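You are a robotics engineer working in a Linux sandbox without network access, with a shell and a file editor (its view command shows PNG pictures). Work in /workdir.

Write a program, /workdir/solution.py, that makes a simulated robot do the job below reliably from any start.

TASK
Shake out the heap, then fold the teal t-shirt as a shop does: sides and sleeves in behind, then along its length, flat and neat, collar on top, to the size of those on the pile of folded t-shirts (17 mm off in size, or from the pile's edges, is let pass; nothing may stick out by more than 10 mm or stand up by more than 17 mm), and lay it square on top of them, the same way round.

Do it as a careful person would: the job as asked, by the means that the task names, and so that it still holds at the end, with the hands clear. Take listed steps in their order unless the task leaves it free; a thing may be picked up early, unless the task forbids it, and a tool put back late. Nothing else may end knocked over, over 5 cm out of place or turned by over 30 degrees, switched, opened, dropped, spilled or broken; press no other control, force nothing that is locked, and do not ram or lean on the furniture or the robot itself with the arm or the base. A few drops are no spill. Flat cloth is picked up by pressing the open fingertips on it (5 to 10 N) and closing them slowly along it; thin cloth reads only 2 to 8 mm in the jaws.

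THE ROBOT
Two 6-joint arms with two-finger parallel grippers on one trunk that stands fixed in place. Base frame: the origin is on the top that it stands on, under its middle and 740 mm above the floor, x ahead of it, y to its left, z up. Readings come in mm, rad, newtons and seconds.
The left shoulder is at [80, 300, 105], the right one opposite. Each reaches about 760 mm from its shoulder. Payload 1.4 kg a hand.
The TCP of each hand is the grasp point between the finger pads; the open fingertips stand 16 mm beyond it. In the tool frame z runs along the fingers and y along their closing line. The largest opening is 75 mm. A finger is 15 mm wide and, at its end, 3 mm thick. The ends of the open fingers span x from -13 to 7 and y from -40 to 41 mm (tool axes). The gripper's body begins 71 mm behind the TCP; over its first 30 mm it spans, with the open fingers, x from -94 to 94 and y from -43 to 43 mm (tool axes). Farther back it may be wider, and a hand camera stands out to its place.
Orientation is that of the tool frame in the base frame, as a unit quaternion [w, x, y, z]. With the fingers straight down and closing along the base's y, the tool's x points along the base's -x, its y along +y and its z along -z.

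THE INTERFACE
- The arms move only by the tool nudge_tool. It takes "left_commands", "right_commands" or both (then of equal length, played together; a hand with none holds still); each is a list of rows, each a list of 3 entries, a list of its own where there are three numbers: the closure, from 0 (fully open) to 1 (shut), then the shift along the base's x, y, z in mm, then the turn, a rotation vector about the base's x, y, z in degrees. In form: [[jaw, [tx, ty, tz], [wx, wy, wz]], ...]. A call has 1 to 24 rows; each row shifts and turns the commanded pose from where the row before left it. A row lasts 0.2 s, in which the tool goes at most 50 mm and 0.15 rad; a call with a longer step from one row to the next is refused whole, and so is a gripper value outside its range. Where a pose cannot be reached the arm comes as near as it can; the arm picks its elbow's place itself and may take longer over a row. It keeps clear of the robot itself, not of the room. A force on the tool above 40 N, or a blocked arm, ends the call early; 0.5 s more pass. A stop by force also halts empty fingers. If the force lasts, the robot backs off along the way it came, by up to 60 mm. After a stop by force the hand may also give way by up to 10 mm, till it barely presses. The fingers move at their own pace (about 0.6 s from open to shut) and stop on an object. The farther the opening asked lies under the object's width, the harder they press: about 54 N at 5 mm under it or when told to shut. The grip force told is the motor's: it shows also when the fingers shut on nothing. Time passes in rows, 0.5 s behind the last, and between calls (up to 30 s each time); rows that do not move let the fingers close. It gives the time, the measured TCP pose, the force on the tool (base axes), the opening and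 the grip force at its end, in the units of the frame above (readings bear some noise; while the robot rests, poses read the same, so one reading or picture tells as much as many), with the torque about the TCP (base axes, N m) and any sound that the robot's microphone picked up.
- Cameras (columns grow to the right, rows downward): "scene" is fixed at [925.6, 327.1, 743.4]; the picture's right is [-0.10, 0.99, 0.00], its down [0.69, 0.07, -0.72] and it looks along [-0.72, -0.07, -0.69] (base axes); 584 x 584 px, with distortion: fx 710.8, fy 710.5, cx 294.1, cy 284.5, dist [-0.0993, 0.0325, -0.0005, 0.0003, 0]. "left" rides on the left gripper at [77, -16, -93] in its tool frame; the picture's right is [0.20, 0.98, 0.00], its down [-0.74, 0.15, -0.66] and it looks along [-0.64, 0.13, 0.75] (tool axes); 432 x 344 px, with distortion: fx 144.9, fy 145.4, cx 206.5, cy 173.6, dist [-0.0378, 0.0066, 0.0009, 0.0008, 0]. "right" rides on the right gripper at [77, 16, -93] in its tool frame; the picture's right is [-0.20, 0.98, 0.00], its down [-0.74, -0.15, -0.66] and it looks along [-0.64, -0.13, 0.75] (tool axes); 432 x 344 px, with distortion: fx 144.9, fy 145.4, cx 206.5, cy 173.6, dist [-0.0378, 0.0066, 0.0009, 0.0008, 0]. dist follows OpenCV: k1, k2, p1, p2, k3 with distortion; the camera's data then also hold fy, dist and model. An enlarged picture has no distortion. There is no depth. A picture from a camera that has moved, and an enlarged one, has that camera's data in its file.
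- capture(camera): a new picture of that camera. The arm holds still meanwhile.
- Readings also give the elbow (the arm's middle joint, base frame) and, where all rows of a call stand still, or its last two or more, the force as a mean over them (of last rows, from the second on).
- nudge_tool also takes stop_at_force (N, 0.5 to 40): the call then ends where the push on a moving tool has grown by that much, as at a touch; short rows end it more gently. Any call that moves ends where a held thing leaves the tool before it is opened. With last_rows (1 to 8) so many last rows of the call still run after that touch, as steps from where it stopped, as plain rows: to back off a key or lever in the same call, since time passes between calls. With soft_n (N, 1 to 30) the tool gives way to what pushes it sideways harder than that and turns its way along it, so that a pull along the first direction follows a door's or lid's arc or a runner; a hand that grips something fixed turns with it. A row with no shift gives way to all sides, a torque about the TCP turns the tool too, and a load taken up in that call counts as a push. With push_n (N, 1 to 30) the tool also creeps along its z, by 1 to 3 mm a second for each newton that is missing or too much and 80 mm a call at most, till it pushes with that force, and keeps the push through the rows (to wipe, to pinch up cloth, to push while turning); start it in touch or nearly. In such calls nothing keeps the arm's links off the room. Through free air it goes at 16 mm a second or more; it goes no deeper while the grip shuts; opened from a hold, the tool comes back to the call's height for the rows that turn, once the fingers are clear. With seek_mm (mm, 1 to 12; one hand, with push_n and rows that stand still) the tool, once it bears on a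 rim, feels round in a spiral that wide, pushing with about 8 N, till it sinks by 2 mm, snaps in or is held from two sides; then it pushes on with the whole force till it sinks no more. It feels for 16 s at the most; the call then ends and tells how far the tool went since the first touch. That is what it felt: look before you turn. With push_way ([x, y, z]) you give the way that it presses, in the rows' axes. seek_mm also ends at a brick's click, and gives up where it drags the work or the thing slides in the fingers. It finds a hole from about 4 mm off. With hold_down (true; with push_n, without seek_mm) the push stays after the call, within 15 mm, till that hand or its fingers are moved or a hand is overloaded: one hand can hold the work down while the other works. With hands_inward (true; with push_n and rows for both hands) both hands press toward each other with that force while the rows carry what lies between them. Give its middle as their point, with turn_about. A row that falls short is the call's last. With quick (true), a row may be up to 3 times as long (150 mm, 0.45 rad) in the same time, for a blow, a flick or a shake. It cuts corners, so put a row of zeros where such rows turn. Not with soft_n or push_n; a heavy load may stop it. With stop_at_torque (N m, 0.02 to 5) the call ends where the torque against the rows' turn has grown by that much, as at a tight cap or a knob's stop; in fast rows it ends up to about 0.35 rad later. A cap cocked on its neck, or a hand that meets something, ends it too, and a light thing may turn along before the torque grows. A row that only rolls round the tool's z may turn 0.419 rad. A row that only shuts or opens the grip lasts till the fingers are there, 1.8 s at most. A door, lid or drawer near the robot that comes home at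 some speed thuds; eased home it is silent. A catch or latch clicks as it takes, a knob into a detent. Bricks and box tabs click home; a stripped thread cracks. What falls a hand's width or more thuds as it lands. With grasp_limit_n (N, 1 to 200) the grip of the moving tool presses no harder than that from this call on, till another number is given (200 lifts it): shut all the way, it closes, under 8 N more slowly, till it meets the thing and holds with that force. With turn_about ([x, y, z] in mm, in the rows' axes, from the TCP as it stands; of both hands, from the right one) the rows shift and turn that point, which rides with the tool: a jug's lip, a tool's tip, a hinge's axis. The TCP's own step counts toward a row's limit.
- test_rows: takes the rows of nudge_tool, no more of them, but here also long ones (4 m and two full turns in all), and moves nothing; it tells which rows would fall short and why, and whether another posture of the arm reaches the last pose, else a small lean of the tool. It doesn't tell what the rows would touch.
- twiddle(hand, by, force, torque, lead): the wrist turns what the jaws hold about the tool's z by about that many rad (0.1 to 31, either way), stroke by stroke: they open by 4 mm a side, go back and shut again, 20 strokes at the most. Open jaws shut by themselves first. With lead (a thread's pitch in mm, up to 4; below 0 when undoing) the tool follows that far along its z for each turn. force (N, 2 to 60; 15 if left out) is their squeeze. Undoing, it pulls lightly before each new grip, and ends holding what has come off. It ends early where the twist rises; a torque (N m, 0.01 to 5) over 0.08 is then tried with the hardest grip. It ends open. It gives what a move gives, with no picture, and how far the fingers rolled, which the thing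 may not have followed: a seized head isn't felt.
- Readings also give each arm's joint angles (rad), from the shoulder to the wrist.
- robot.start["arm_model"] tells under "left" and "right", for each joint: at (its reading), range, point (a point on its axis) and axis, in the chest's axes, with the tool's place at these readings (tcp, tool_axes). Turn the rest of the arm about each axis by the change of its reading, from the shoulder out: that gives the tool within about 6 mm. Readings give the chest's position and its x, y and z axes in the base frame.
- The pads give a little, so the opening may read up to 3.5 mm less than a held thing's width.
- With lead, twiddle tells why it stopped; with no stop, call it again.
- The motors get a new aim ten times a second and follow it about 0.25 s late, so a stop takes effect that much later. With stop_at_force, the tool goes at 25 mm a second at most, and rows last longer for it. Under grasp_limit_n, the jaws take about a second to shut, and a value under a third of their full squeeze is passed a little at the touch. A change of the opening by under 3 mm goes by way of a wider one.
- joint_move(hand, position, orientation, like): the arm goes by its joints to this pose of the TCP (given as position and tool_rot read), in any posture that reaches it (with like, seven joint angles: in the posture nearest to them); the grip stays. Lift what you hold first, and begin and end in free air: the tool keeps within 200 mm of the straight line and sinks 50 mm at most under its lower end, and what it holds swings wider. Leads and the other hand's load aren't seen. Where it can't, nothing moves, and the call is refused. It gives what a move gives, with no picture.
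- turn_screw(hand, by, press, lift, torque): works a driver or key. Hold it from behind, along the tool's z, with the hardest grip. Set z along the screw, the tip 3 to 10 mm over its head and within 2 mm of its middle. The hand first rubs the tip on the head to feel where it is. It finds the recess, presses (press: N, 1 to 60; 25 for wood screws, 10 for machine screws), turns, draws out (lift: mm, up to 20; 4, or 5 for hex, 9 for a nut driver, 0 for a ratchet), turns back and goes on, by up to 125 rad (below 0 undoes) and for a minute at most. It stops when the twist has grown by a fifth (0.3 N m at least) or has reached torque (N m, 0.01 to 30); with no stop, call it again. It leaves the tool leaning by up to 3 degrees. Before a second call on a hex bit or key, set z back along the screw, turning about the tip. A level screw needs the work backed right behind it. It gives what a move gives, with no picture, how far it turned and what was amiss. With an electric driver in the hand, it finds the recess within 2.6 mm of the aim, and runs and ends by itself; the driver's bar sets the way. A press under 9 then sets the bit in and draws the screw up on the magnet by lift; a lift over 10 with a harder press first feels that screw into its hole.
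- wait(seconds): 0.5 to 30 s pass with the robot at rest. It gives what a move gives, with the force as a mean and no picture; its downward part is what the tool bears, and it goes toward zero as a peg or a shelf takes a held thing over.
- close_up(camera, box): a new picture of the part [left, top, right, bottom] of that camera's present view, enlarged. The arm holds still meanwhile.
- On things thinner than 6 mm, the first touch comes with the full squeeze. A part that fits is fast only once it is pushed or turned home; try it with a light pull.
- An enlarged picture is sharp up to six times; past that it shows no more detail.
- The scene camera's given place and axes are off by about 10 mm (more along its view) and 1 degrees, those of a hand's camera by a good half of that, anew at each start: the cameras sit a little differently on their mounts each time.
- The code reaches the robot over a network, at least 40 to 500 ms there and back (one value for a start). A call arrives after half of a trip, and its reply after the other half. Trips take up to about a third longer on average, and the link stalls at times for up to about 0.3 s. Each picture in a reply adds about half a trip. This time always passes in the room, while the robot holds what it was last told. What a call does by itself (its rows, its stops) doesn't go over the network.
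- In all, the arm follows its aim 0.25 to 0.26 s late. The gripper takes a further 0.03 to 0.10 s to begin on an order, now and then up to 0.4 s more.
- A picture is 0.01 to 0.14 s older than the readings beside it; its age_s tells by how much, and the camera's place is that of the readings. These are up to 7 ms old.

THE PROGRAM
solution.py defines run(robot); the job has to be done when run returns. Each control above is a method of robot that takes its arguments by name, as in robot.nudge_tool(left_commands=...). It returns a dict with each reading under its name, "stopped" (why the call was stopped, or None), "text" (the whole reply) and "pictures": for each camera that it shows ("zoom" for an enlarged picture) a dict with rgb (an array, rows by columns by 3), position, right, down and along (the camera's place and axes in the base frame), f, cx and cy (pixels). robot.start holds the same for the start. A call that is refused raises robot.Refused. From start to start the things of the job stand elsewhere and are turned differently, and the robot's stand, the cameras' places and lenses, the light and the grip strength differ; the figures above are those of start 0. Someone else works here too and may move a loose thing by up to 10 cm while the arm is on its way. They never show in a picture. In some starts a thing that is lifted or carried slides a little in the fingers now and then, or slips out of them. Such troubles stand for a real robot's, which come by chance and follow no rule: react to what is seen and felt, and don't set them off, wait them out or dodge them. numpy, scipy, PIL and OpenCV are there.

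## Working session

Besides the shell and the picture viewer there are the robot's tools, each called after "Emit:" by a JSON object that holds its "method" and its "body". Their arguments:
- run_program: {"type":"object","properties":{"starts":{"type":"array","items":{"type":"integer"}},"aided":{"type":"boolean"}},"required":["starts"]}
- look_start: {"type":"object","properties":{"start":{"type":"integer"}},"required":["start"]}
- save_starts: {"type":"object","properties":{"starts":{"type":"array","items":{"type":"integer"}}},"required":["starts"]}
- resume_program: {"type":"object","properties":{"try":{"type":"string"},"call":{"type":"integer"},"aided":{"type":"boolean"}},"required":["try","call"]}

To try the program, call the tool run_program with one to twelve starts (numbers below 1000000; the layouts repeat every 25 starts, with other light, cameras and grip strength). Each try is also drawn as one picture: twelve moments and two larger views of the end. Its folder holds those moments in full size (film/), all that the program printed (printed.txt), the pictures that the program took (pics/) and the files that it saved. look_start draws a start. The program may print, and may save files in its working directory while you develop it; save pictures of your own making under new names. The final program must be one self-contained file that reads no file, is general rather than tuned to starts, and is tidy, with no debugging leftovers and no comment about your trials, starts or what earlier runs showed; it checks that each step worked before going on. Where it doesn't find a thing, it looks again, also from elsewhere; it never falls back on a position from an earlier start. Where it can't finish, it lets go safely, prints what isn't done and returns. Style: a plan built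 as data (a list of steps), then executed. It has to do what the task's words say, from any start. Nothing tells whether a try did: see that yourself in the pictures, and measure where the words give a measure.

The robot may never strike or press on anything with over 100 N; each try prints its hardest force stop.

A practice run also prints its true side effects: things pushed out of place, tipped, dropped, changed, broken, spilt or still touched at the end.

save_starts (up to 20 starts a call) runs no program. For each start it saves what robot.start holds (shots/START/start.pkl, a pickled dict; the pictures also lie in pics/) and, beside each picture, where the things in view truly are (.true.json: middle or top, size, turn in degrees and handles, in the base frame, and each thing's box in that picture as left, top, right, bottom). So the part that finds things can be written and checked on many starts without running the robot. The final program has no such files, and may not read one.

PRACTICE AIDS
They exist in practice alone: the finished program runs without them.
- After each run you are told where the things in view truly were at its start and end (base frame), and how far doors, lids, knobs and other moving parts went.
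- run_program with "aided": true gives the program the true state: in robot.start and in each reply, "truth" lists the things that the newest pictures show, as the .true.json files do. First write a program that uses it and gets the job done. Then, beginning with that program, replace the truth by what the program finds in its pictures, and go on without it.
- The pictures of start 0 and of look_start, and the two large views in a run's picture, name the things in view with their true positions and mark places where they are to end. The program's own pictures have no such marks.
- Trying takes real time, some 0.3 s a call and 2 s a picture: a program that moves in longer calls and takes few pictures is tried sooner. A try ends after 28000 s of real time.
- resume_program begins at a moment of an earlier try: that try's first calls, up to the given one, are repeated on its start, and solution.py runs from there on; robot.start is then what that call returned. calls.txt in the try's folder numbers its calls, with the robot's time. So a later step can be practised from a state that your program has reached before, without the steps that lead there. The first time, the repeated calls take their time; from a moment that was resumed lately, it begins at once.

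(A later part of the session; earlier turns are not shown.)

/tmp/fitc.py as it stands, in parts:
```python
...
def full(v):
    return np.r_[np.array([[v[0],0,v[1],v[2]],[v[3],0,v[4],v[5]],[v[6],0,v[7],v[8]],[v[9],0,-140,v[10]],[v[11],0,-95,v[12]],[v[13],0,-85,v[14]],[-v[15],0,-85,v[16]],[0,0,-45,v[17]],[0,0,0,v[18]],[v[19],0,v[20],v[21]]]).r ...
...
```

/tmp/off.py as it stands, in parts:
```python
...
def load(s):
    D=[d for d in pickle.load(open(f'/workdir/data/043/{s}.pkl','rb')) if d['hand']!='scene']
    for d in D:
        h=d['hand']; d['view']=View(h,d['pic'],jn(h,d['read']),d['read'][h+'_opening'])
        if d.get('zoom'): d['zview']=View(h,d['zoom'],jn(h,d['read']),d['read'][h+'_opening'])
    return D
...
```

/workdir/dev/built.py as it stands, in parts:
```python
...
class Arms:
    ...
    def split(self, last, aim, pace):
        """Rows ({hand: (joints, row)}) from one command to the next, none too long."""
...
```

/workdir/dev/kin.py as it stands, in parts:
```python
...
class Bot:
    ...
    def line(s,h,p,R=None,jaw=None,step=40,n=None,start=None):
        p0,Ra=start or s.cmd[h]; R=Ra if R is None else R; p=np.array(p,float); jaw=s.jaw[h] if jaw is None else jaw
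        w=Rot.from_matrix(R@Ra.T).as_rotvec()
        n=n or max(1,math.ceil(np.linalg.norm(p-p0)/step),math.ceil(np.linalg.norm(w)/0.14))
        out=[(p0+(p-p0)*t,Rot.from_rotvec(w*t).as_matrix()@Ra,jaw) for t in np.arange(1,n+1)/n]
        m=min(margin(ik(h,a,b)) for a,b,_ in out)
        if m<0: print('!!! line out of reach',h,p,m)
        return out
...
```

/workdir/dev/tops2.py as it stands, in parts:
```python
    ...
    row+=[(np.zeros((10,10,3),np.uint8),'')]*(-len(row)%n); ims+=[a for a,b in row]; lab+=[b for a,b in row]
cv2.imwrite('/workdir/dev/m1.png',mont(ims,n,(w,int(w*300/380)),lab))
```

Emit:
{"method": "run_program", "body": {"starts": [63,74,50,51,52,53,54,55,56,57,58,59], "aided": false}}

```text
start 63: the program ran to its end; ended at 2151 s after 1058 calls; force stops 0; side effects: none; picture: runs/059_start63/film.png
truly, at the start (base frame, mm): teal t-shirt middle [472.0, 137.0, 32.0], its own corners (two of the hem, then the upper outer ends) [[531.0, 84.0, 1.0], [474.0, 129.0, 1.0], [507.0, 241.0, 1.0], [457.0, 44.0, 1.0]], the middle of its top edge [429.0, 212.0, 5.0], 21% lying open; folded orange t-shirt middle [253.0, -120.0, 31.0], turned 73.0 degrees; folded blue t-shirt middle [245.0, -119.0, 10.0], turned 71.0 degrees; lid middle [212.0, 622.0, 126.0], turned 45.0 degrees; pickle crock middle [212.0, 622.0, 61.0], turned 45.0 degrees; stone mortar middle [99.0, 523.0, 45.0], turned 45.0 degrees
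truly, at the end (base frame, mm): teal t-shirt middle [272.0, -136.0, 57.0], its own corners (two of the hem, then the upper outer ends) [[193.0, -160.0, 52.0], [194.0, -74.0, 49.0], [202.0, -157.0, 61.0], [239.0, -125.0, 52.0]], the middle of its top edge [182.0, -60.0, 43.0], 27% lying open; folded orange t-shirt middle [257.0, -139.0, 31.0], turned 78.0 degrees; folded blue t-shirt middle [247.0, -129.0, 10.0], turned 74.0 degrees
string the heap out
shake it out by two corners
shake it out by two corners
lay it flat from its hem
fold the first side in behind
fold the second side in behind
fold it along its length onto the pile
  off in size by 3 mm, off the pile's edges by 16 mm, sticks out by 14 mm, stands up by 10 mm
undo its folds by its shoulders
  trouble: an arm fell short
string the heap out
shake it out by two corners
string the heap out
string the heap out
shake it out by two corners
shake it out by two corners
lay it flat from its hem
fold the first side in behind
fold the second side in behind
fold it along its length onto the pile
  the shirt does not lie square on the pile
undo its folds by its shoulders
  trouble: stopped in row 5 (right hand): the held thing left the tool; the commanded pose is now the measured one
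  the shirt does not lie square on the pile
undo its folds by its shoulders
pull its hem open
undo its folds by its shoulders
string the heap out
shake it out by two corners
shake it out by two corners
shake it out by two corners
string the heap out
shake it out by two corners
string the heap out
shake it out by two corners
string the heap out
shake it out by two corners
string the heap out
shake it out by two corners
shake it out by two corners
shake it out by two corners
string the heap out
shake it out by two corners
string the heap out
shake it out by two corners
shake it out by two corners
lay it flat from its hem
fold the first side in behind
fold the second side in behind
fold it along its length onto the pile
  the shirt does not lie square on the pile
Not done: the teal shirt is not neatly folded on the pile.

start 74: the program ran to its end; ended at 2342 s after 1016 calls; force stops 0; side effects: none; picture: runs/059_start74/film.png
truly, at the start (base frame, mm): teal t-shirt middle [163.0, -131.0, 32.0], its own corners (two of the hem, then the upper outer ends) [[84.0, -135.0, 1.0], [156.0, -126.0, 1.0], [212.0, -229.0, 1.0], [108.0, -54.0, 1.0]], the middle of its top edge [247.0, -153.0, 5.0], 21% lying open; folded orange t-shirt middle [244.0, 195.0, 31.0], turned -83.0 degrees; folded blue t-shirt middle [256.0, 205.0, 10.0], turned -86.0 degrees; lid middle [690.0, -290.0, 126.0], turned -90.0 degrees; pickle crock middle [690.0, -290.0, 61.0], turned -90.0 degrees; stone mortar middle [700.0, -140.0, 45.0], turned -90.0 degrees
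truly, at the end (base frame, mm): teal t-shirt middle [230.0, 197.0, 58.0], its own corners (two of the hem, then the upper outer ends) [[270.0, 260.0, 43.0], [304.0, 170.0, 50.0], [294.0, 203.0, 59.0], [292.0, 217.0, 60.0]], the middle of its top edge [358.0, 220.0, 46.0], 27% lying open; folded orange t-shirt middle [244.0, 195.0, 31.0], turned -83.0 degrees; folded blue t-shirt middle [256.0, 205.0, 10.0], turned -86.0 degrees
string the heap out
string the heap out
shake it out by two corners
string the heap out
shake it out by two corners
shake it out by two corners
lay it flat from its hem
fold the first side in behind
fold the second side in behind
fold it along its length onto the pile
  trouble: an arm fell short
  off in size by 19 mm, off the pile's edges by 19 mm, sticks out by 9 mm, stands up by 12 mm
undo its folds by its shoulders
pull its hem open
string the heap out
shake it out by two corners
string the heap out
shake it out by two corners
string the heap out
shake it out by two corners
string the heap out
shake it out by two corners
string the heap out
string the heap out
shake it out by two corners
string the heap out
shake it out by two corners
  trouble: stopped in row 7 (left hand): the held thing left the tool; the commanded pose is now the measured one
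string the heap out
shake it out by two corners
lay it flat from its hem
string the heap out
shake it out by two corners
string the heap out
shake it out by two corners
lay it flat from its hem
lay it flat from its hem
string the heap out
shake it out by two corners
shake it out by two corners
string the heap out
shake it out by two corners
lay it flat from its hem
fold the first side in behind
fold the second side in behind
fold it along its length onto the pile
  trouble: an arm fell short
  off in size by 16 mm, off the pile's edges by 10 mm, sticks out by 11 mm, stands up by 10 mm
Not done: the teal shirt is not neatly folded on the pile.

start 50: the program ran to its end; ended at 1114 s after 520 calls; force stops 0; side effects: none; picture: runs/059_start50/film.png
truly, at the start (base frame, mm): teal t-shirt middle [490.0, 146.0, 32.0], its own corners (two of the hem, then the upper outer ends) [[430.0, 198.0, 1.0], [488.0, 154.0, 1.0], [455.0, 42.0, 1.0], [505.0, 239.0, 1.0]], the middle of its top edge [533.0, 71.0, 5.0], 20% lying open; folded orange t-shirt middle [248.0, -123.0, 31.0], turned 37.0 degrees; folded blue t-shirt middle [244.0, -114.0, 10.0], turned 34.0 degrees; lid middle [212.0, 622.0, 126.0], turned 45.0 degrees; pickle crock middle [212.0, 622.0, 61.0], turned 45.0 degrees; stone mortar middle [99.0, 523.0, 45.0], turned 45.0 degrees
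truly, at the end (base frame, mm): teal t-shirt middle [249.0, -133.0, 58.0], its own corners (two of the hem, then the upper outer ends) [[166.0, -81.0, 61.0], [219.0, -48.0, 47.0], [180.0, -128.0, 63.0], [251.0, -112.0, 62.0]], the middle of its top edge [174.0, -50.0, 43.0], 25% lying open; folded orange t-shirt middle [248.0, -124.0, 31.0], turned 37.0 degrees; folded blue t-shirt middle [244.0, -114.0, 10.0], turned 34.0 degrees
string the heap out
shake it out by two corners
shake it out by two corners
lay it flat from its hem
fold the first side in behind
fold the second side in behind
fold it along its length onto the pile
  off in size by 11 mm, off the pile's edges by 12 mm, sticks out by 11 mm, stands up by 8 mm
undo its folds by its shoulders
string the heap out
shake it out by two corners
shake it out by two corners
lay it flat from its hem
fold the first side in behind
fold the second side in behind
fold it along its length onto the pile
  off in size by 12 mm, off the pile's edges by 11 mm, sticks out by 10 mm, stands up by 12 mm
undo its folds by its shoulders
pull its hem open
shake it out by two corners
lay it flat from its hem
fold the first side in behind
fold the second side in behind
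fold it along its length onto the pile
  off in size by 9 mm, off the pile's edges by 7 mm, sticks out by 7 mm, stands up by 8 mm
The teal shirt lies folded on the pile.

start 51: the program ran to its end; ended at 2698 s after 1227 calls; force stops 0; side effects: none; picture: runs/059_start51/film.png
truly, at the start (base frame, mm): teal t-shirt middle [472.0, 137.0, 32.0], its own corners (two of the hem, then the upper outer ends) [[531.0, 84.0, 1.0], [474.0, 129.0, 1.0], [507.0, 241.0, 1.0], [457.0, 44.0, 1.0]], the middle of its top edge [429.0, 212.0, 5.0], 21% lying open; folded orange t-shirt middle [254.0, -185.0, 31.0], turned 35.0 degrees; folded blue t-shirt middle [249.0, -176.0, 10.0], turned 33.0 degrees; lid middle [212.0, 622.0, 126.0], turned 45.0 degrees; pickle crock middle [212.0, 622.0, 61.0], turned 45.0 degrees; stone mortar middle [99.0, 523.0, 45.0], turned 45.0 degrees
truly, at the end (base frame, mm): teal t-shirt middle [257.0, -202.0, 56.0], its own corners (two of the hem, then the upper outer ends) [[179.0, -152.0, 50.0], [227.0, -114.0, 43.0], [202.0, -189.0, 57.0], [251.0, -150.0, 51.0]], the middle of its top edge [193.0, -105.0, 43.0], 26% lying open; folded orange t-shirt middle [255.0, -186.0, 31.0], turned 35.0 degrees; folded blue t-shirt middle [249.0, -176.0, 10.0], turned 33.0 degrees
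ff in size by 17 mm, off the pile's edges by 11 mm, sticks out by 7 mm, stands up by 16 mm
undo its folds by its shoulders
  trouble: stopped in row 5 (right hand): the held thing left the tool; the commanded pose is now the measured one
  off in size by 22 mm, off the pile's edges by 15 mm, sticks out by 11 mm, stands up by 14 mm
undo its folds by its shoulders
pull its hem open
fold the first side in behind
fold the second side in behind
fold it along its length onto the pile
  off in size by 11 mm, off the pile's edges by 13 mm, sticks out by 8 mm, stands up by 18 mm
undo its folds by its shoulders
pull its hem open
fold the first side in behind
fold the second side in behind
fold it along its length onto the pile
  off in size by 14 mm, off the pile's edges by 11 mm, sticks out by 11 mm, stands up by 12 mm
undo its folds by its shoulders
  trouble: the fingers caught too little cloth
  off in size by 10 mm, off the pile's edges by 11 mm, sticks out by 9 mm, stands up by 10 mm
undo its folds by its shoulders
  trouble: stopped in row 11 (right hand): the held thing left the tool; the commanded pose is now the measured one
string the heap out
shake it out by two corners
string the heap out
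string the heap out
shake it out by two corners
shake it out by two corners
lay it flat from its hem
fold the first side in behind
fold the second side in behind
fold it along its length onto the pile
  off in size by 26 mm, off the pile's edges by 22 mm, sticks out by 14 mm, stands up by 16 mm
undo its folds by its shoulders
pull its hem open
  trouble: stopped in row 24 (right hand): the held thing left the tool; the commanded pose is now the measured one
string the heap out
shake it out by two corners
shake it out by two corners
lay it flat from its hem
fold the first side in behind
fold the second side in behind
fold it along its length onto the pile
  off in size by 21 mm, off the pile's edges by 20 mm, sticks out by 8 mm, stands up by 6 mm
undo its folds by its shoulders
pull its hem open
undo its folds by its shoulders
pull its hem open
lay it flat from its hem
lay it flat from its hem
string the heap out
shake it out by two corners
shake it out by two corners
lay it flat from its hem
undo its folds by its shoulders
pull its hem open
fold the first side in behind
fold the second side in behind
fold it along its length onto the pile
  off in size by 8 mm, off the pile's edges by 8 mm, sticks out by 6 mm, stands up by 10 mm
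The teal shirt lies folded on the pile.

start 52: the program ran to its end; ended at 679 s after 306 calls; force stops 0; side effects: none; picture: runs/059_start52/film.png
truly, at the start (base frame, mm): teal t-shirt middle [490.0, 146.0, 32.0], its own corners (two of the hem, then the upper outer ends) [[430.0, 198.0, 1.0], [488.0, 154.0, 1.0], [455.0, 42.0, 1.0], [505.0, 239.0, 1.0]], the middle of its top edge [533.0, 71.0, 5.0], 20% lying open; folded orange t-shirt middle [259.0, -157.0, 31.0], turned 23.0 degrees; folded blue t-shirt middle [250.0, -153.0, 10.0], turned 20.0 degrees; lid middle [212.0, 622.0, 126.0], turned 45.0 degrees; pickle crock middle [212.0, 622.0, 61.0], turned 45.0 degrees; stone mortar middle [99.0, 523.0, 45.0], turned 45.0 degrees
truly, at the end (base frame, mm): teal t-shirt middle [267.0, -169.0, 58.0], its own corners (two of the hem, then the upper outer ends) [[210.0, -99.0, 52.0], [252.0, -69.0, 53.0], [221.0, -149.0, 61.0], [233.0, -127.0, 54.0]], the middle of its top edge [239.0, -59.0, 43.0], 25% lying open; folded orange t-shirt middle [260.0, -157.0, 31.0], turned 22.0 degrees; folded blue t-shirt middle [250.0, -153.0, 10.0], turned 20.0 degrees
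string the heap out
shake it out by two corners
lay it flat from its hem
fold the first side in behind
fold the second side in behind
fold it along its length onto the pile
  off in size by 10 mm, off the pile's edges by 6 mm, sticks out by 13 mm, stands up by 8 mm
undo its folds by its shoulders
pull its hem open
shake it out by two corners
lay it flat from its hem
fold the first side in behind
fold the second side in behind
fold it along its length onto the pile
  off in size by 12 mm, off the pile's edges by 10 mm, sticks out by 3 mm, stands up by 10 mm
The teal shirt lies folded on the pile.

start 53: the program ran to its end; ended at 327 s after 152 calls; force stops 0; side effects: none; picture: runs/059_start53/film.png
truly, at the start (base frame, mm): teal t-shirt middle [490.0, 146.0, 32.0], its own corners (two of the hem, then the upper outer ends) [[430.0, 198.0, 1.0], [488.0, 154.0, 1.0], [455.0, 42.0, 1.0], [505.0, 239.0, 1.0]], the middle of its top edge [533.0, 71.0, 5.0], 20% lying open; folded orange t-shirt middle [255.0, -192.0, 31.0], turned 42.0 degrees; folded blue t-shirt middle [248.0, -185.0, 10.0], turned 39.0 degrees; lid middle [212.0, 622.0, 126.0], turned 45.0 degrees; pickle crock middle [212.0, 622.0, 61.0], turned 45.0 degrees; stone mortar middle [99.0, 523.0, 45.0], turned 45.0 degrees
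truly, at the end (base frame, mm): teal t-shirt middle [259.0, -200.0, 58.0], its own corners (two of the hem, then the upper outer ends) [[172.0, -142.0, 53.0], [238.0, -111.0, 54.0], [216.0, -223.0, 60.0], [263.0, -163.0, 59.0]], the middle of its top edge [182.0, -121.0, 43.0], 25% lying open; folded orange t-shirt middle [255.0, -192.0, 31.0], turned 42.0 degrees; folded blue t-shirt middle [248.0, -185.0, 10.0], turned 39.0 degrees
string the heap out
shake it out by two corners
lay it flat from its hem
fold the first side in behind
fold the second side in behind
fold it along its length onto the pile
  off in size by 9 mm, off the pile's edges by 9 mm, sticks out by 8 mm, stands up by 8 mm
The teal shirt lies folded on the pile.

start 54: the program ran to its end; ended at 357 s after 160 calls; force stops 0; side effects: none; picture: runs/059_start54/film.png
truly, at the start (base frame, mm): teal t-shirt middle [490.0, 146.0, 32.0], its own corners (two of the hem, then the upper outer ends) [[430.0, 198.0, 1.0], [488.0, 154.0, 1.0], [455.0, 42.0, 1.0], [505.0, 239.0, 1.0]], the middle of its top edge [533.0, 71.0, 5.0], 20% lying open; folded orange t-shirt middle [257.0, -171.0, 31.0], turned 60.0 degrees; folded blue t-shirt middle [242.0, -173.0, 10.0], turned 58.0 degrees; lid middle [212.0, 622.0, 126.0], turned 45.0 degrees; pickle crock middle [212.0, 622.0, 61.0], turned 45.0 degrees; stone mortar middle [99.0, 523.0, 45.0], turned 45.0 degrees
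truly, at the end (base frame, mm): teal t-shirt middle [265.0, -173.0, 58.0], its own corners (two of the hem, then the upper outer ends) [[179.0, -157.0, 46.0], [209.0, -98.0, 47.0], [210.0, -194.0, 63.0], [268.0, -110.0, 60.0]], the middle of its top edge [171.0, -123.0, 43.0], 25% lying open; folded orange t-shirt middle [257.0, -171.0, 31.0], turned 60.0 degrees; folded blue t-shirt middle [242.0, -173.0, 10.0], turned 58.0 degrees
string the heap out
shake it out by two corners
lay it flat from its hem
fold the first side in behind
fold the second side in behind
fold it along its length onto the pile
  off in size by 5 mm, off the pile's edges by 7 mm, sticks out by 6 mm, stands up by 8 mm
The teal shirt lies folded on the pile.

start 55: the program ran to its end; ended at 569 s after 260 calls; force stops 0; side effects: none; picture: runs/059_start55/film.png
truly, at the start (base frame, mm): teal t-shirt middle [490.0, 146.0, 32.0], its own corners (two of the hem, then the upper outer ends) [[430.0, 198.0, 1.0], [488.0, 154.0, 1.0], [455.0, 42.0, 1.0], [505.0, 239.0, 1.0]], the middle of its top edge [533.0, 71.0, 5.0], 20% lying open; folded orange t-shirt middle [270.0, -171.0, 31.0], turned 56.0 degrees; folded blue t-shirt middle [253.0, -172.0, 10.0], turned 53.0 degrees; lid middle [212.0, 622.0, 126.0], turned 45.0 degrees; pickle crock middle [212.0, 622.0, 61.0], turned 45.0 degrees; stone mortar middle [99.0, 523.0, 45.0], turned 45.0 degrees
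truly, at the end (base frame, mm): teal t-shirt middle [277.0, -182.0, 58.0], its own corners (two of the hem, then the upper outer ends) [[164.0, -186.0, 47.0], [221.0, -113.0, 46.0], [229.0, -183.0, 57.0], [259.0, -140.0, 52.0]], the middle of its top edge [194.0, -114.0, 43.0], 26% lying open; folded orange t-shirt middle [269.0, -171.0, 31.0], turned 55.0 degrees; folded blue t-shirt middle [253.0, -172.0, 10.0], turned 53.0 degrees
string the heap out
shake it out by two corners
lay it flat from its hem
fold the first side in behind
fold the second side in behind
fold it along its length onto the pile
  off in size by 8 mm, off the pile's edges by 10 mm, sticks out by 10 mm, stands up by 6 mm
undo its folds by its shoulders
pull its hem open
fold the first side in behind
fold the second side in behind
fold it along its length onto the pile
  off in size by 5 mm, off the pile's edges by 5 mm, sticks out by 6 mm, stands up by 12 mm
The teal shirt lies folded on the pile.

start 56: the program ran to its end; ended at 2051 s after 963 calls; force stops 0; side effects: none; picture: runs/059_start56/film.png
truly, at the start (base frame, mm): teal t-shirt middle [490.0, 146.0, 32.0], its own corners (two of the hem, then the upper outer ends) [[430.0, 198.0, 1.0], [488.0, 154.0, 1.0], [455.0, 42.0, 1.0], [505.0, 239.0, 1.0]], the middle of its top edge [533.0, 71.0, 5.0], 20% lying open; folded orange t-shirt middle [267.0, -187.0, 31.0], turned 50.0 degrees; folded blue t-shirt middle [253.0, -184.0, 10.0], turned 47.0 degrees; lid middle [212.0, 622.0, 126.0], turned 45.0 degrees; pickle crock middle [212.0, 622.0, 61.0], turned 45.0 degrees; stone mortar middle [99.0, 523.0, 45.0], turned 45.0 degrees
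truly, at the end (base frame, mm): teal t-shirt middle [275.0, -197.0, 59.0], its own corners (two of the hem, then the upper outer ends) [[189.0, -175.0, 52.0], [226.0, -111.0, 59.0], [232.0, -190.0, 71.0], [256.0, -143.0, 57.0]], the middle of its top edge [212.0, -111.0, 51.0], 25% lying open; folded orange t-shirt middle [267.0, -187.0, 31.0], turned 50.0 degrees; folded blue t-shirt middle [253.0, -184.0, 10.0], turned 47.0 degrees
string the heap out
shake it out by two corners
shake it out by two corners
lay it flat from its hem
fold the first side in behind
fold the second side in behind
fold it along its length onto the pile
  off in size by 11 mm, off the pile's edges by 11 mm, sticks out by 5 mm, stands up by 18 mm
undo its folds by its shoulders
string the heap out
shake it out by two corners
shake it out by two corners
shake it out by two corners
string the heap out
shake it out by two corners
string the heap out
shake it out by two corners
string the heap out
shake it out by two corners
shake it out by two corners
string the heap out
shake it out by two corners
string the heap out
shake it out by two corners
string the heap out
shake it out by two corners
shake it out by two corners
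string the heap out
shake it out by two corners
shake it out by two corners
string the heap out
shake it out by two corners
shake it out by two corners
shake it out by two corners
string the heap out
shake it out by two corners
shake it out by two corners
lay it flat from its hem
fold the first side in behind
fold the second side in behind
fold it along its length onto the pile
  off in size by 6 mm, off the pile's edges by 8 mm, sticks out by 7 mm, stands up by 12 mm
The teal shirt lies folded on the pile.

start 57: the program ran to its end; ended at 1918 s after 931 calls; force stops 0; side effects: none; picture: runs/059_start57/film.png
truly, at the start (base frame, mm): teal t-shirt middle [472.0, 137.0, 32.0], its own corners (two of the hem, then the upper outer ends) [[531.0, 84.0, 1.0], [474.0, 129.0, 1.0], [507.0, 241.0, 1.0], [457.0, 44.0, 1.0]], the middle of its top edge [429.0, 212.0, 5.0], 21% lying open; folded orange t-shirt middle [211.0, -103.0, 31.0], turned 57.0 degrees; folded blue t-shirt middle [195.0, -104.0, 10.0], turned 54.0 degrees; lid middle [212.0, 622.0, 126.0], turned 45.0 degrees; pickle crock middle [212.0, 622.0, 61.0], turned 45.0 degrees; stone mortar middle [99.0, 523.0, 45.0], turned 45.0 degrees
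truly, at the end (base frame, mm): teal t-shirt middle [238.0, -116.0, 59.0], its own corners (two of the hem, then the upper outer ends) [[168.0, -78.0, 66.0], [195.0, -38.0, 53.0], [185.0, -114.0, 57.0], [226.0, -62.0, 65.0]], the middle of its top edge [161.0, -40.0, 45.0], 25% lying open; folded orange t-shirt middle [231.0, -106.0, 31.0], turned 49.0 degrees; folded blue t-shirt middle [200.0, -103.0, 10.0], turned 51.0 degrees
string the heap out
shake it out by two corners
shake it out by two corners
lay it flat from its hem
fold the first side in behind
fold the second side in behind
fold it along its length onto the pile
  off in size by 6 mm, off the pile's edges by 10 mm, sticks out by 10 mm, stands up by 12 mm
undo its folds by its shoulders
  trouble: stopped in row 4 (right hand): the held thing left the tool; the commanded pose is now the measured one
  off in size by 6 mm, off the pile's edges by 6 mm, sticks out by 9 mm, stands up by 10 mm
undo its folds by its shoulders
pull its hem open
lay it flat from its hem
lay it flat from its hem
undo its folds by its shoulders
lay it flat from its hem
string the heap out
shake it out by two corners
shake it out by two corners
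string the heap out
shake it out by two corners
lay it flat from its hem
  trouble: the fingers caught too little cloth
string the heap out
shake it out by two corners
string the heap out
shake it out by two corners
shake it out by two corners
lay it flat from its hem
fold the first side in behind
fold the second side in behind
fold it along its length onto the pile
  off in size by 9 mm, off the pile's edges by 12 mm, sticks out by 12 mm, stands up by 12 mm
undo its folds by its shoulders
  trouble: the cloth slipped out
string the heap out
shake it out by two corners
shake it out by two corners
string the heap out
shake it out by two corners
shake it out by two corners
lay it flat from its hem
fold the first side in behind
fold the second side in behind
fold it along its length onto the pile
  off in size by 5 mm, off the pile's edges by 4 mm, sticks out by 5 mm, stands up by 10 mm
The teal shirt lies folded on the pile.

start 58: the program ran to its end; ended at 310 s after 158 calls; force stops 0; side effects: none; picture: runs/059_start58/film.png
truly, at the start (base frame, mm): teal t-shirt middle [490.0, 146.0, 32.0], its own corners (two of the hem, then the upper outer ends) [[430.0, 198.0, 1.0], [488.0, 154.0, 1.0], [455.0, 42.0, 1.0], [505.0, 239.0, 1.0]], the middle of its top edge [533.0, 71.0, 5.0], 20% lying open; folded orange t-shirt middle [278.0, -161.0, 31.0], turned 44.0 degrees; folded blue t-shirt middle [270.0, -155.0, 10.0], turned 42.0 degrees; lid middle [212.0, 622.0, 126.0], turned 45.0 degrees; pickle crock middle [212.0, 622.0, 61.0], turned 45.0 degrees; stone mortar middle [99.0, 523.0, 45.0], turned 45.0 degrees
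truly, at the end (base frame, mm): teal t-shirt middle [284.0, -166.0, 57.0], its own corners (two of the hem, then the upper outer ends) [[186.0, -144.0, 51.0], [249.0, -62.0, 46.0], [238.0, -157.0, 56.0], [291.0, -119.0, 61.0]], the middle of its top edge [208.0, -77.0, 43.0], 27% lying open; folded orange t-shirt middle [278.0, -161.0, 31.0], turned 44.0 degrees; folded blue t-shirt middle [270.0, -155.0, 10.0], turned 42.0 degrees
string the heap out
shake it out by two corners
lay it flat from its hem
fold the first side in behind
fold the second side in behind
fold it along its length onto the pile
  off in size by 6 mm, off the pile's edges by 5 mm, sticks out by 8 mm, stands up by 10 mm
The teal shirt lies folded on the pile.

start 59: the program ran to its end; ended at 1016 s after 442 calls; force stops 0; side effects: none; picture: runs/059_start59/film.png
truly, at the start (base frame, mm): teal t-shirt middle [490.0, 146.0, 32.0], its own corners (two of the hem, then the upper outer ends) [[430.0, 198.0, 1.0], [488.0, 154.0, 1.0], [455.0, 42.0, 1.0], [505.0, 239.0, 1.0]], the middle of its top edge [533.0, 71.0, 5.0], 20% lying open; folded orange t-shirt middle [204.0, -88.0, 31.0], turned 55.0 degrees; folded blue t-shirt middle [188.0, -89.0, 10.0], turned 52.0 degrees; lid middle [212.0, 622.0, 126.0], turned 45.0 degrees; pickle crock middle [212.0, 622.0, 61.0], turned 45.0 degrees; stone mortar middle [99.0, 523.0, 45.0], turned 45.0 degrees
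truly, at the end (base frame, mm): teal t-shirt middle [205.0, -93.0, 59.0], its own corners (two of the hem, then the upper outer ends) [[123.0, -71.0, 53.0], [142.0, -15.0, 44.0], [172.0, -72.0, 60.0], [163.0, -65.0, 57.0]], the middle of its top edge [131.0, -20.0, 44.0], 25% lying open; folded orange t-shirt middle [204.0, -88.0, 31.0], turned 55.0 degrees; folded blue t-shirt middle [188.0, -89.0, 10.0], turned 52.0 degrees
string the heap out
shake it out by two corners
string the heap out
string the heap out
shake it out by two corners
shake it out by two corners
lay it flat from its hem
fold the first side in behind
fold the second side in behind
fold it along its length onto the pile
  off in size by 17 mm, off the pile's edges by 11 mm, sticks out by 14 mm, stands up by 10 mm
undo its folds by its shoulders
pull its hem open
undo its folds by its shoulders
fold the first side in behind
undo its folds by its shoulders
pull its hem open
fold the first side in behind
fold the second side in behind
fold it along its length onto the pile
  off in size by 6 mm, off the pile's edges by 4 mm, sticks out by 7 mm, stands up by 14 mm
The teal shirt lies folded on the pile.
```

```bash
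cd /workdir; md5sum solution.py data/solution_059.py; ls runs/059_start53 runs/059_start53/film; ls runs/059_start53/pics | tail -6; python - <<'E'
from PIL import Image
print(Image.open('/workdir/runs/059_start53/film.png').size)
import glob
for f in sorted(glob.glob('/workdir/runs/059_start53/film/*'))[-4:]:
    try: print(f,Image.open(f).size)
    except Exception as e: print(f)
E
grep -c "trouble" runs/059_start*/printed.txt; head -12 runs/059_start51/printed.txt; grep -c "onto the pile" runs/059_start*/printed.txt
```

```text
333b9d16521432aba15dc94f12339f79  solution.py
333b9d16521432aba15dc94f12339f79  data/solution_059.py
runs/059_start53:
calls.txt
film
film.png
pics
printed.txt
solution.py

runs/059_start53/film:
00_0s.png
01_24s.png
02_53s.png
03_68s.png
04_88s.png
05_116s.png
06_139s.png
07_178s.png
08_213s.png
09_244s.png
10_290s.png
11_327s.png
180_right.json
180_right.png
181_zoom.json
181_zoom.png
182_zoom.json
182_zoom.png
(1280, 1000)
/workdir/runs/059_start53/film/08_213s.png (640, 400)
/workdir/runs/059_start53/film/09_244s.png (640, 400)
/workdir/runs/059_start53/film/10_290s.png (640, 400)
/workdir/runs/059_start53/film/11_327s.png (640, 400)
runs/059_start50/printed.txt:0
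runs/059_start51/printed.txt:4
runs/059_start52/printed.txt:0
runs/059_start53/printed.txt:0
runs/059_start54/printed.txt:0
runs/059_start55/printed.txt:0
runs/059_start56/printed.txt:0
runs/059_start57/printed.txt:3
runs/059_start58/printed.txt:0
runs/059_start59/printed.txt:0
runs/059_start63/printed.txt:2
runs/059_start74/printed.txt:3
string the heap out
shake it out by two corners
shake it out by two corners
lay it flat from its hem
fold the first side in behind
fold the second side in behind
fold it along its length onto the pile
  off in size by 17 mm, off the pile's edges by 11 mm, sticks out by 7 mm, stands up by 16 mm
undo its folds by its shoulders
  trouble: stopped in row 5 (right hand): the held thing left the tool; the commanded pose is now the measured one
  off in size by 22 mm, off the pile's edges by 15 mm, sticks out by 11 mm, stands up by 14 mm
undo its folds by its shoulders
runs/059_start50/printed.txt:3
runs/059_start51/printed.txt:6
runs/059_start52/printed.txt:2
runs/059_start53/printed.txt:1
runs/059_start54/printed.txt:1
runs/059_start55/printed.txt:2
runs/059_start56/printed.txt:2
runs/059_start57/printed.txt:3
runs/059_start58/printed.txt:1
runs/059_start59/printed.txt:2
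runs/059_start63/printed.txt:3
runs/059_start74/printed.txt:2
```

View /workdir/runs/059_start57/film.png

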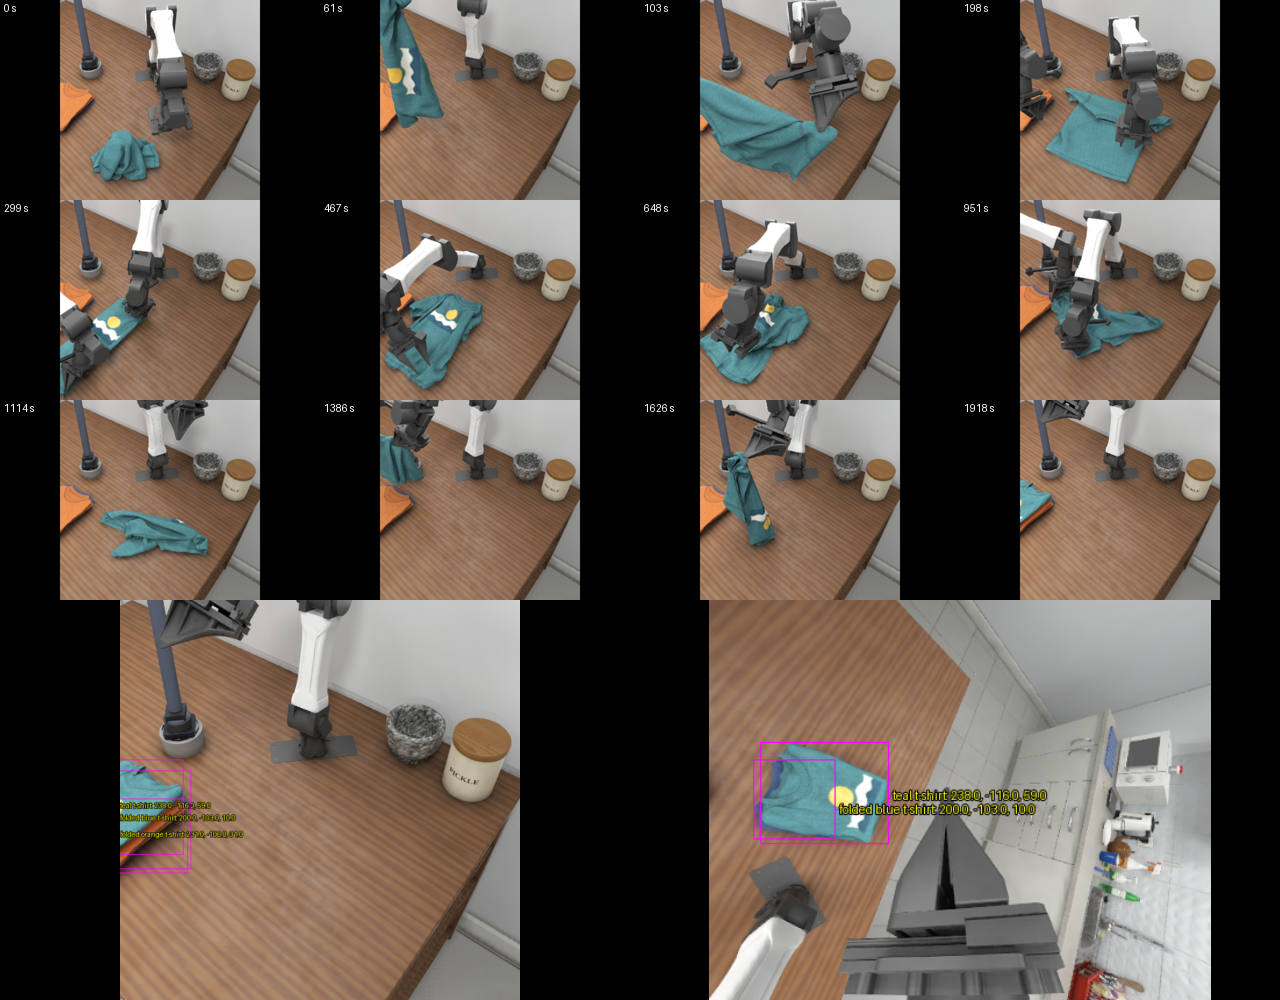

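```bash
cd /workdir; python - <<'E'
import cv2,glob,numpy as np,os
def last(s):
    fs=sorted(glob.glob(f'runs/059_start{s}/pics/*_zoom.png'),key=lambda f:int(os.path.basename(f).split('_')[0]))
    return fs[-2:]
def fit(im,w,h):
    k=min(w/im.shape[1],h/im.shape[0]); im=cv2.resize(im,None,fx=k,fy=k,interpolation=cv2.INTER_AREA); o=np.zeros((h,w,3),np.uint8); o[:im.shape[0],:im.shape[1]]=im; return o
for name,S in (('dev/m1.png',[50,51,52,53,54,55]),('dev/m2.png',[56,57,58,59,63,74])):
    t=[]
    for s in S:
        for f in last(s):
            im=fit(cv2.imread(f),400,360); cv2.putText(im,f'{s} '+os.path.basename(f)[:-9],(4,18),0,.6,(255,255,255),2); t.append(im)
    cv2.imwrite(name,np.vstack([np.hstack(t[i:i+4]) for i in range(0,12,4)]))
E
python - <<'E'
import numpy as np
D={50:((249,-133),(174,-50),(248,-124),37),51:((257,-202),(193,-105),(255,-186),35),52:((267,-169),(239,-59),(260,-157),22),53:((259,-200),(182,-121),(255,-192),42),54:((265,-173),(171,-123),(257,-171),60),55:((277,-182),(194,-114),(269,-171),55),56:((275,-197),(212,-111),(267,-187),50),57:((238,-116),(161,-40),(231,-106),49),58:((284,-166),(208,-77),(278,-161),44),59:((205,-93),(131,-20),(204,-88),55),63:((272,-136),(182,-60),(257,-139),78),74:((230,197),(358,220),(244,195),-83)}
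for s,(m,c,o,a) in D.items():
    a=np.radians(a+90); R=np.array([[np.cos(a),np.sin(a)],[-np.sin(a),np.cos(a)]])
    print(s,'middle (ahead,left)',(R@(np.array(m)-o)).round(),'collar point',(R@(np.array(c)-o)).round())
E
```

```text
50 middle (ahead,left) [-8.  5.] collar point [104.  15.]
51 middle (ahead,left) [-14.   8.] collar point [102.   4.]
52 middle (ahead,left) [-14.  -2.] collar point [ 99. -17.]
53 middle (ahead,left) [-9.  2.] collar point [102.   7.]
54 middle (ahead,left) [-8. -2.] collar point [98.  1.]
55 middle (ahead,left) [-13.   4.] collar point [94. -4.]
56 middle (ahead,left) [-13.   3.] collar point [ 91. -23.]
57 middle (ahead,left) [-12.   3.] collar point [96. -4.]
58 middle (ahead,left) [-8. -1.] collar point [109.  -8.]
59 middle (ahead,left) [-4.  4.] collar point [ 99. -14.]
63 middle (ahead,left) [-14.  -6.] collar point [ 90. -62.]
74 middle (ahead,left) [-14.   4.] collar point [116.  11.]
```

View /workdir/dev/m1.png

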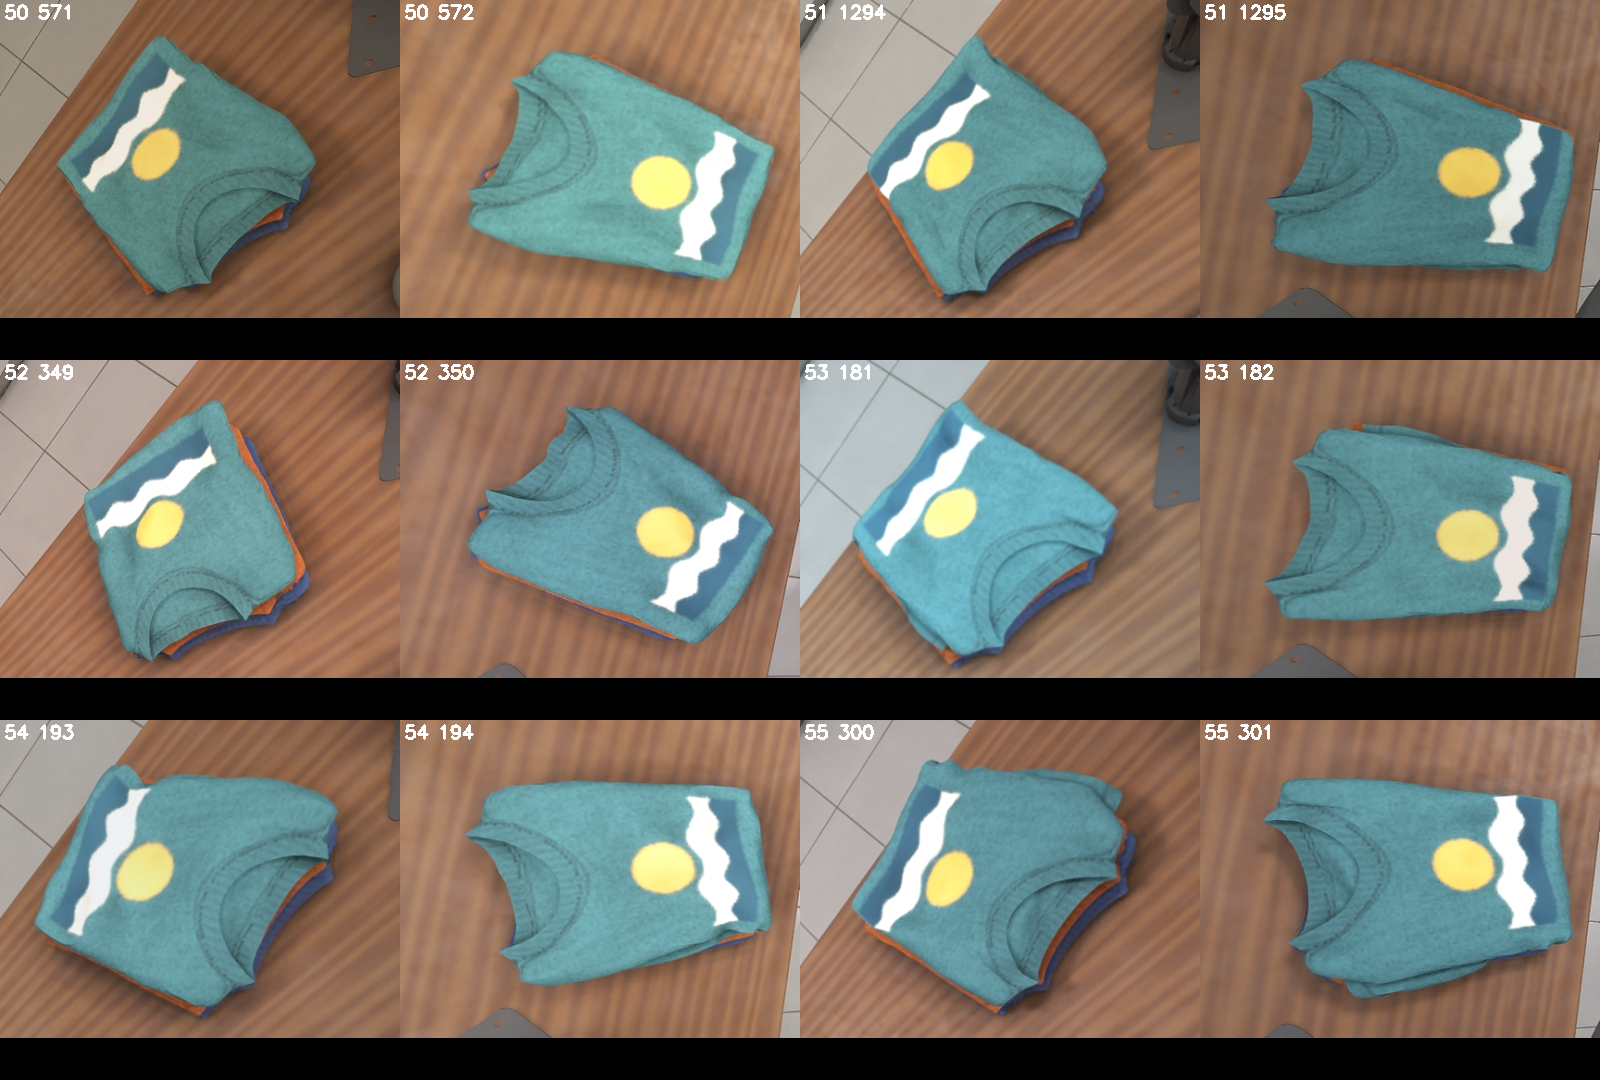

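View /workdir/dev/m2.png

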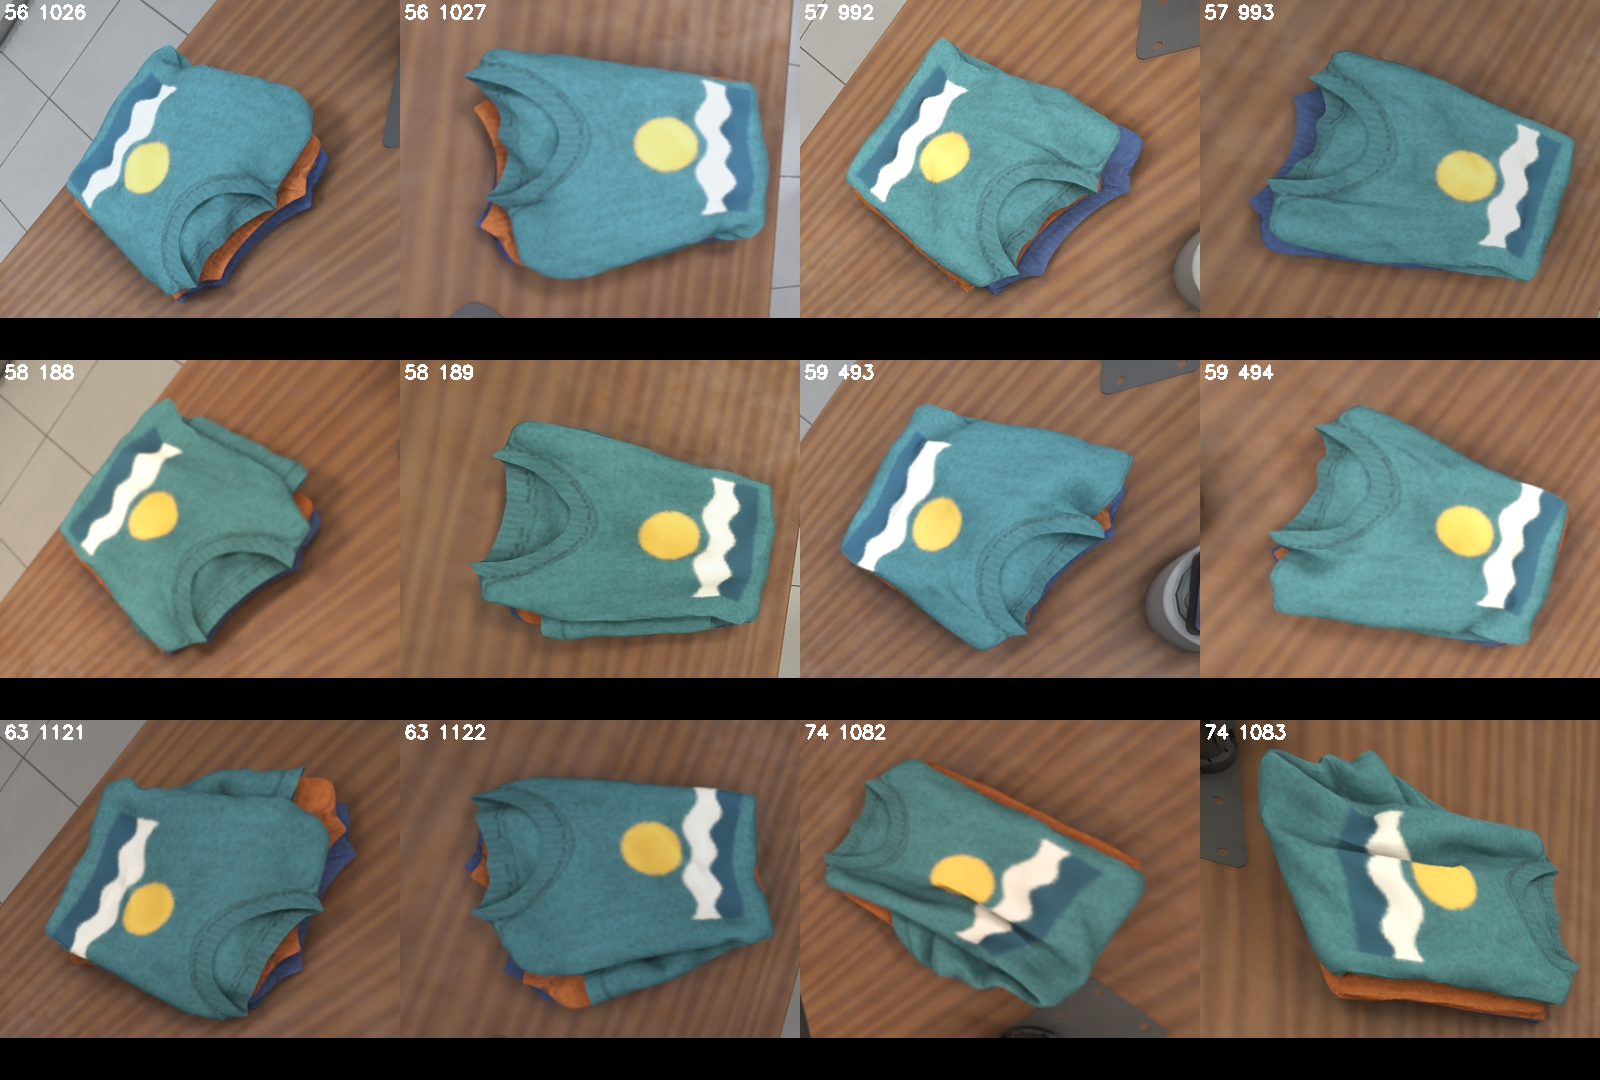

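```bash
cd /workdir; cat runs/059_start58/pics/189_zoom.json | head -c 700; echo; python - <<'E'
import cv2,glob,numpy as np,os,json
O={53:((255,-192),42),54:((257,-171),60),55:((269,-171),55),58:((278,-161),44),56:((267,-187),50),57:((231,-106),49)}
def last(s):
    return sorted(glob.glob(f'runs/059_start{s}/pics/*_zoom.png'),key=lambda f:int(os.path.basename(f).split('_')[0]))[-2:]
K=2.0;t=[]
for s in (55,58,53):
    for f in last(s):
        d=json.load(open(f[:-4]+'.json')); im=cv2.imread(f); (o,a)=O[s]; a=np.radians(a+90)
        P=np.array(d['position']);A=np.array([d['right'],d['down'],d['along']])
        def top(c,K,n):
            v,u=np.mgrid[:n[0],:n[1]]; ah=(n[0]/2-v)/K; le=(n[1]/2-u)/K
            W=np.dstack([c[0]+ah*np.cos(a)-le*np.sin(a),c[1]+ah*np.sin(a)+le*np.cos(a),np.full(ah.shape,58.)])
            L=(W-P)@A.T; return cv2.remap(im,(d['cx']+d['f']*L[...,0]/L[...,2]).astype('f4'),(d['cy']+d['f']*L[...,1]/L[...,2]).astype('f4'),cv2.INTER_CUBIC)
        r=top(o,K,(600,520))
        for x in range(0,520,20): cv2.line(r,(x,292),(x,308) if x%100 else (x,320),(255,255,255),1); cv2.line(r,(x,192),(x,200),(255,255,255),1)
        cv2.putText(r,f'{s} ticks 10 mm',(4,18),0,.6,(255,255,255),2); t.append(r)
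cv2.imwrite('dev/m1.png',np.vstack([np.hstack(t[0::2]),np.hstack(t[1::2])]))
E
```

```text
{"position": [289.4, -170.1, 540.4], "right": [0.6494, -0.5568, 0.518], "down": [-0.638, -0.7695, -0.0272], "along": [0.4137, -0.3128, -0.855], "f": 419.7, "cx": 561.5, "cy": 209.2, "age_s": 0.029}
```

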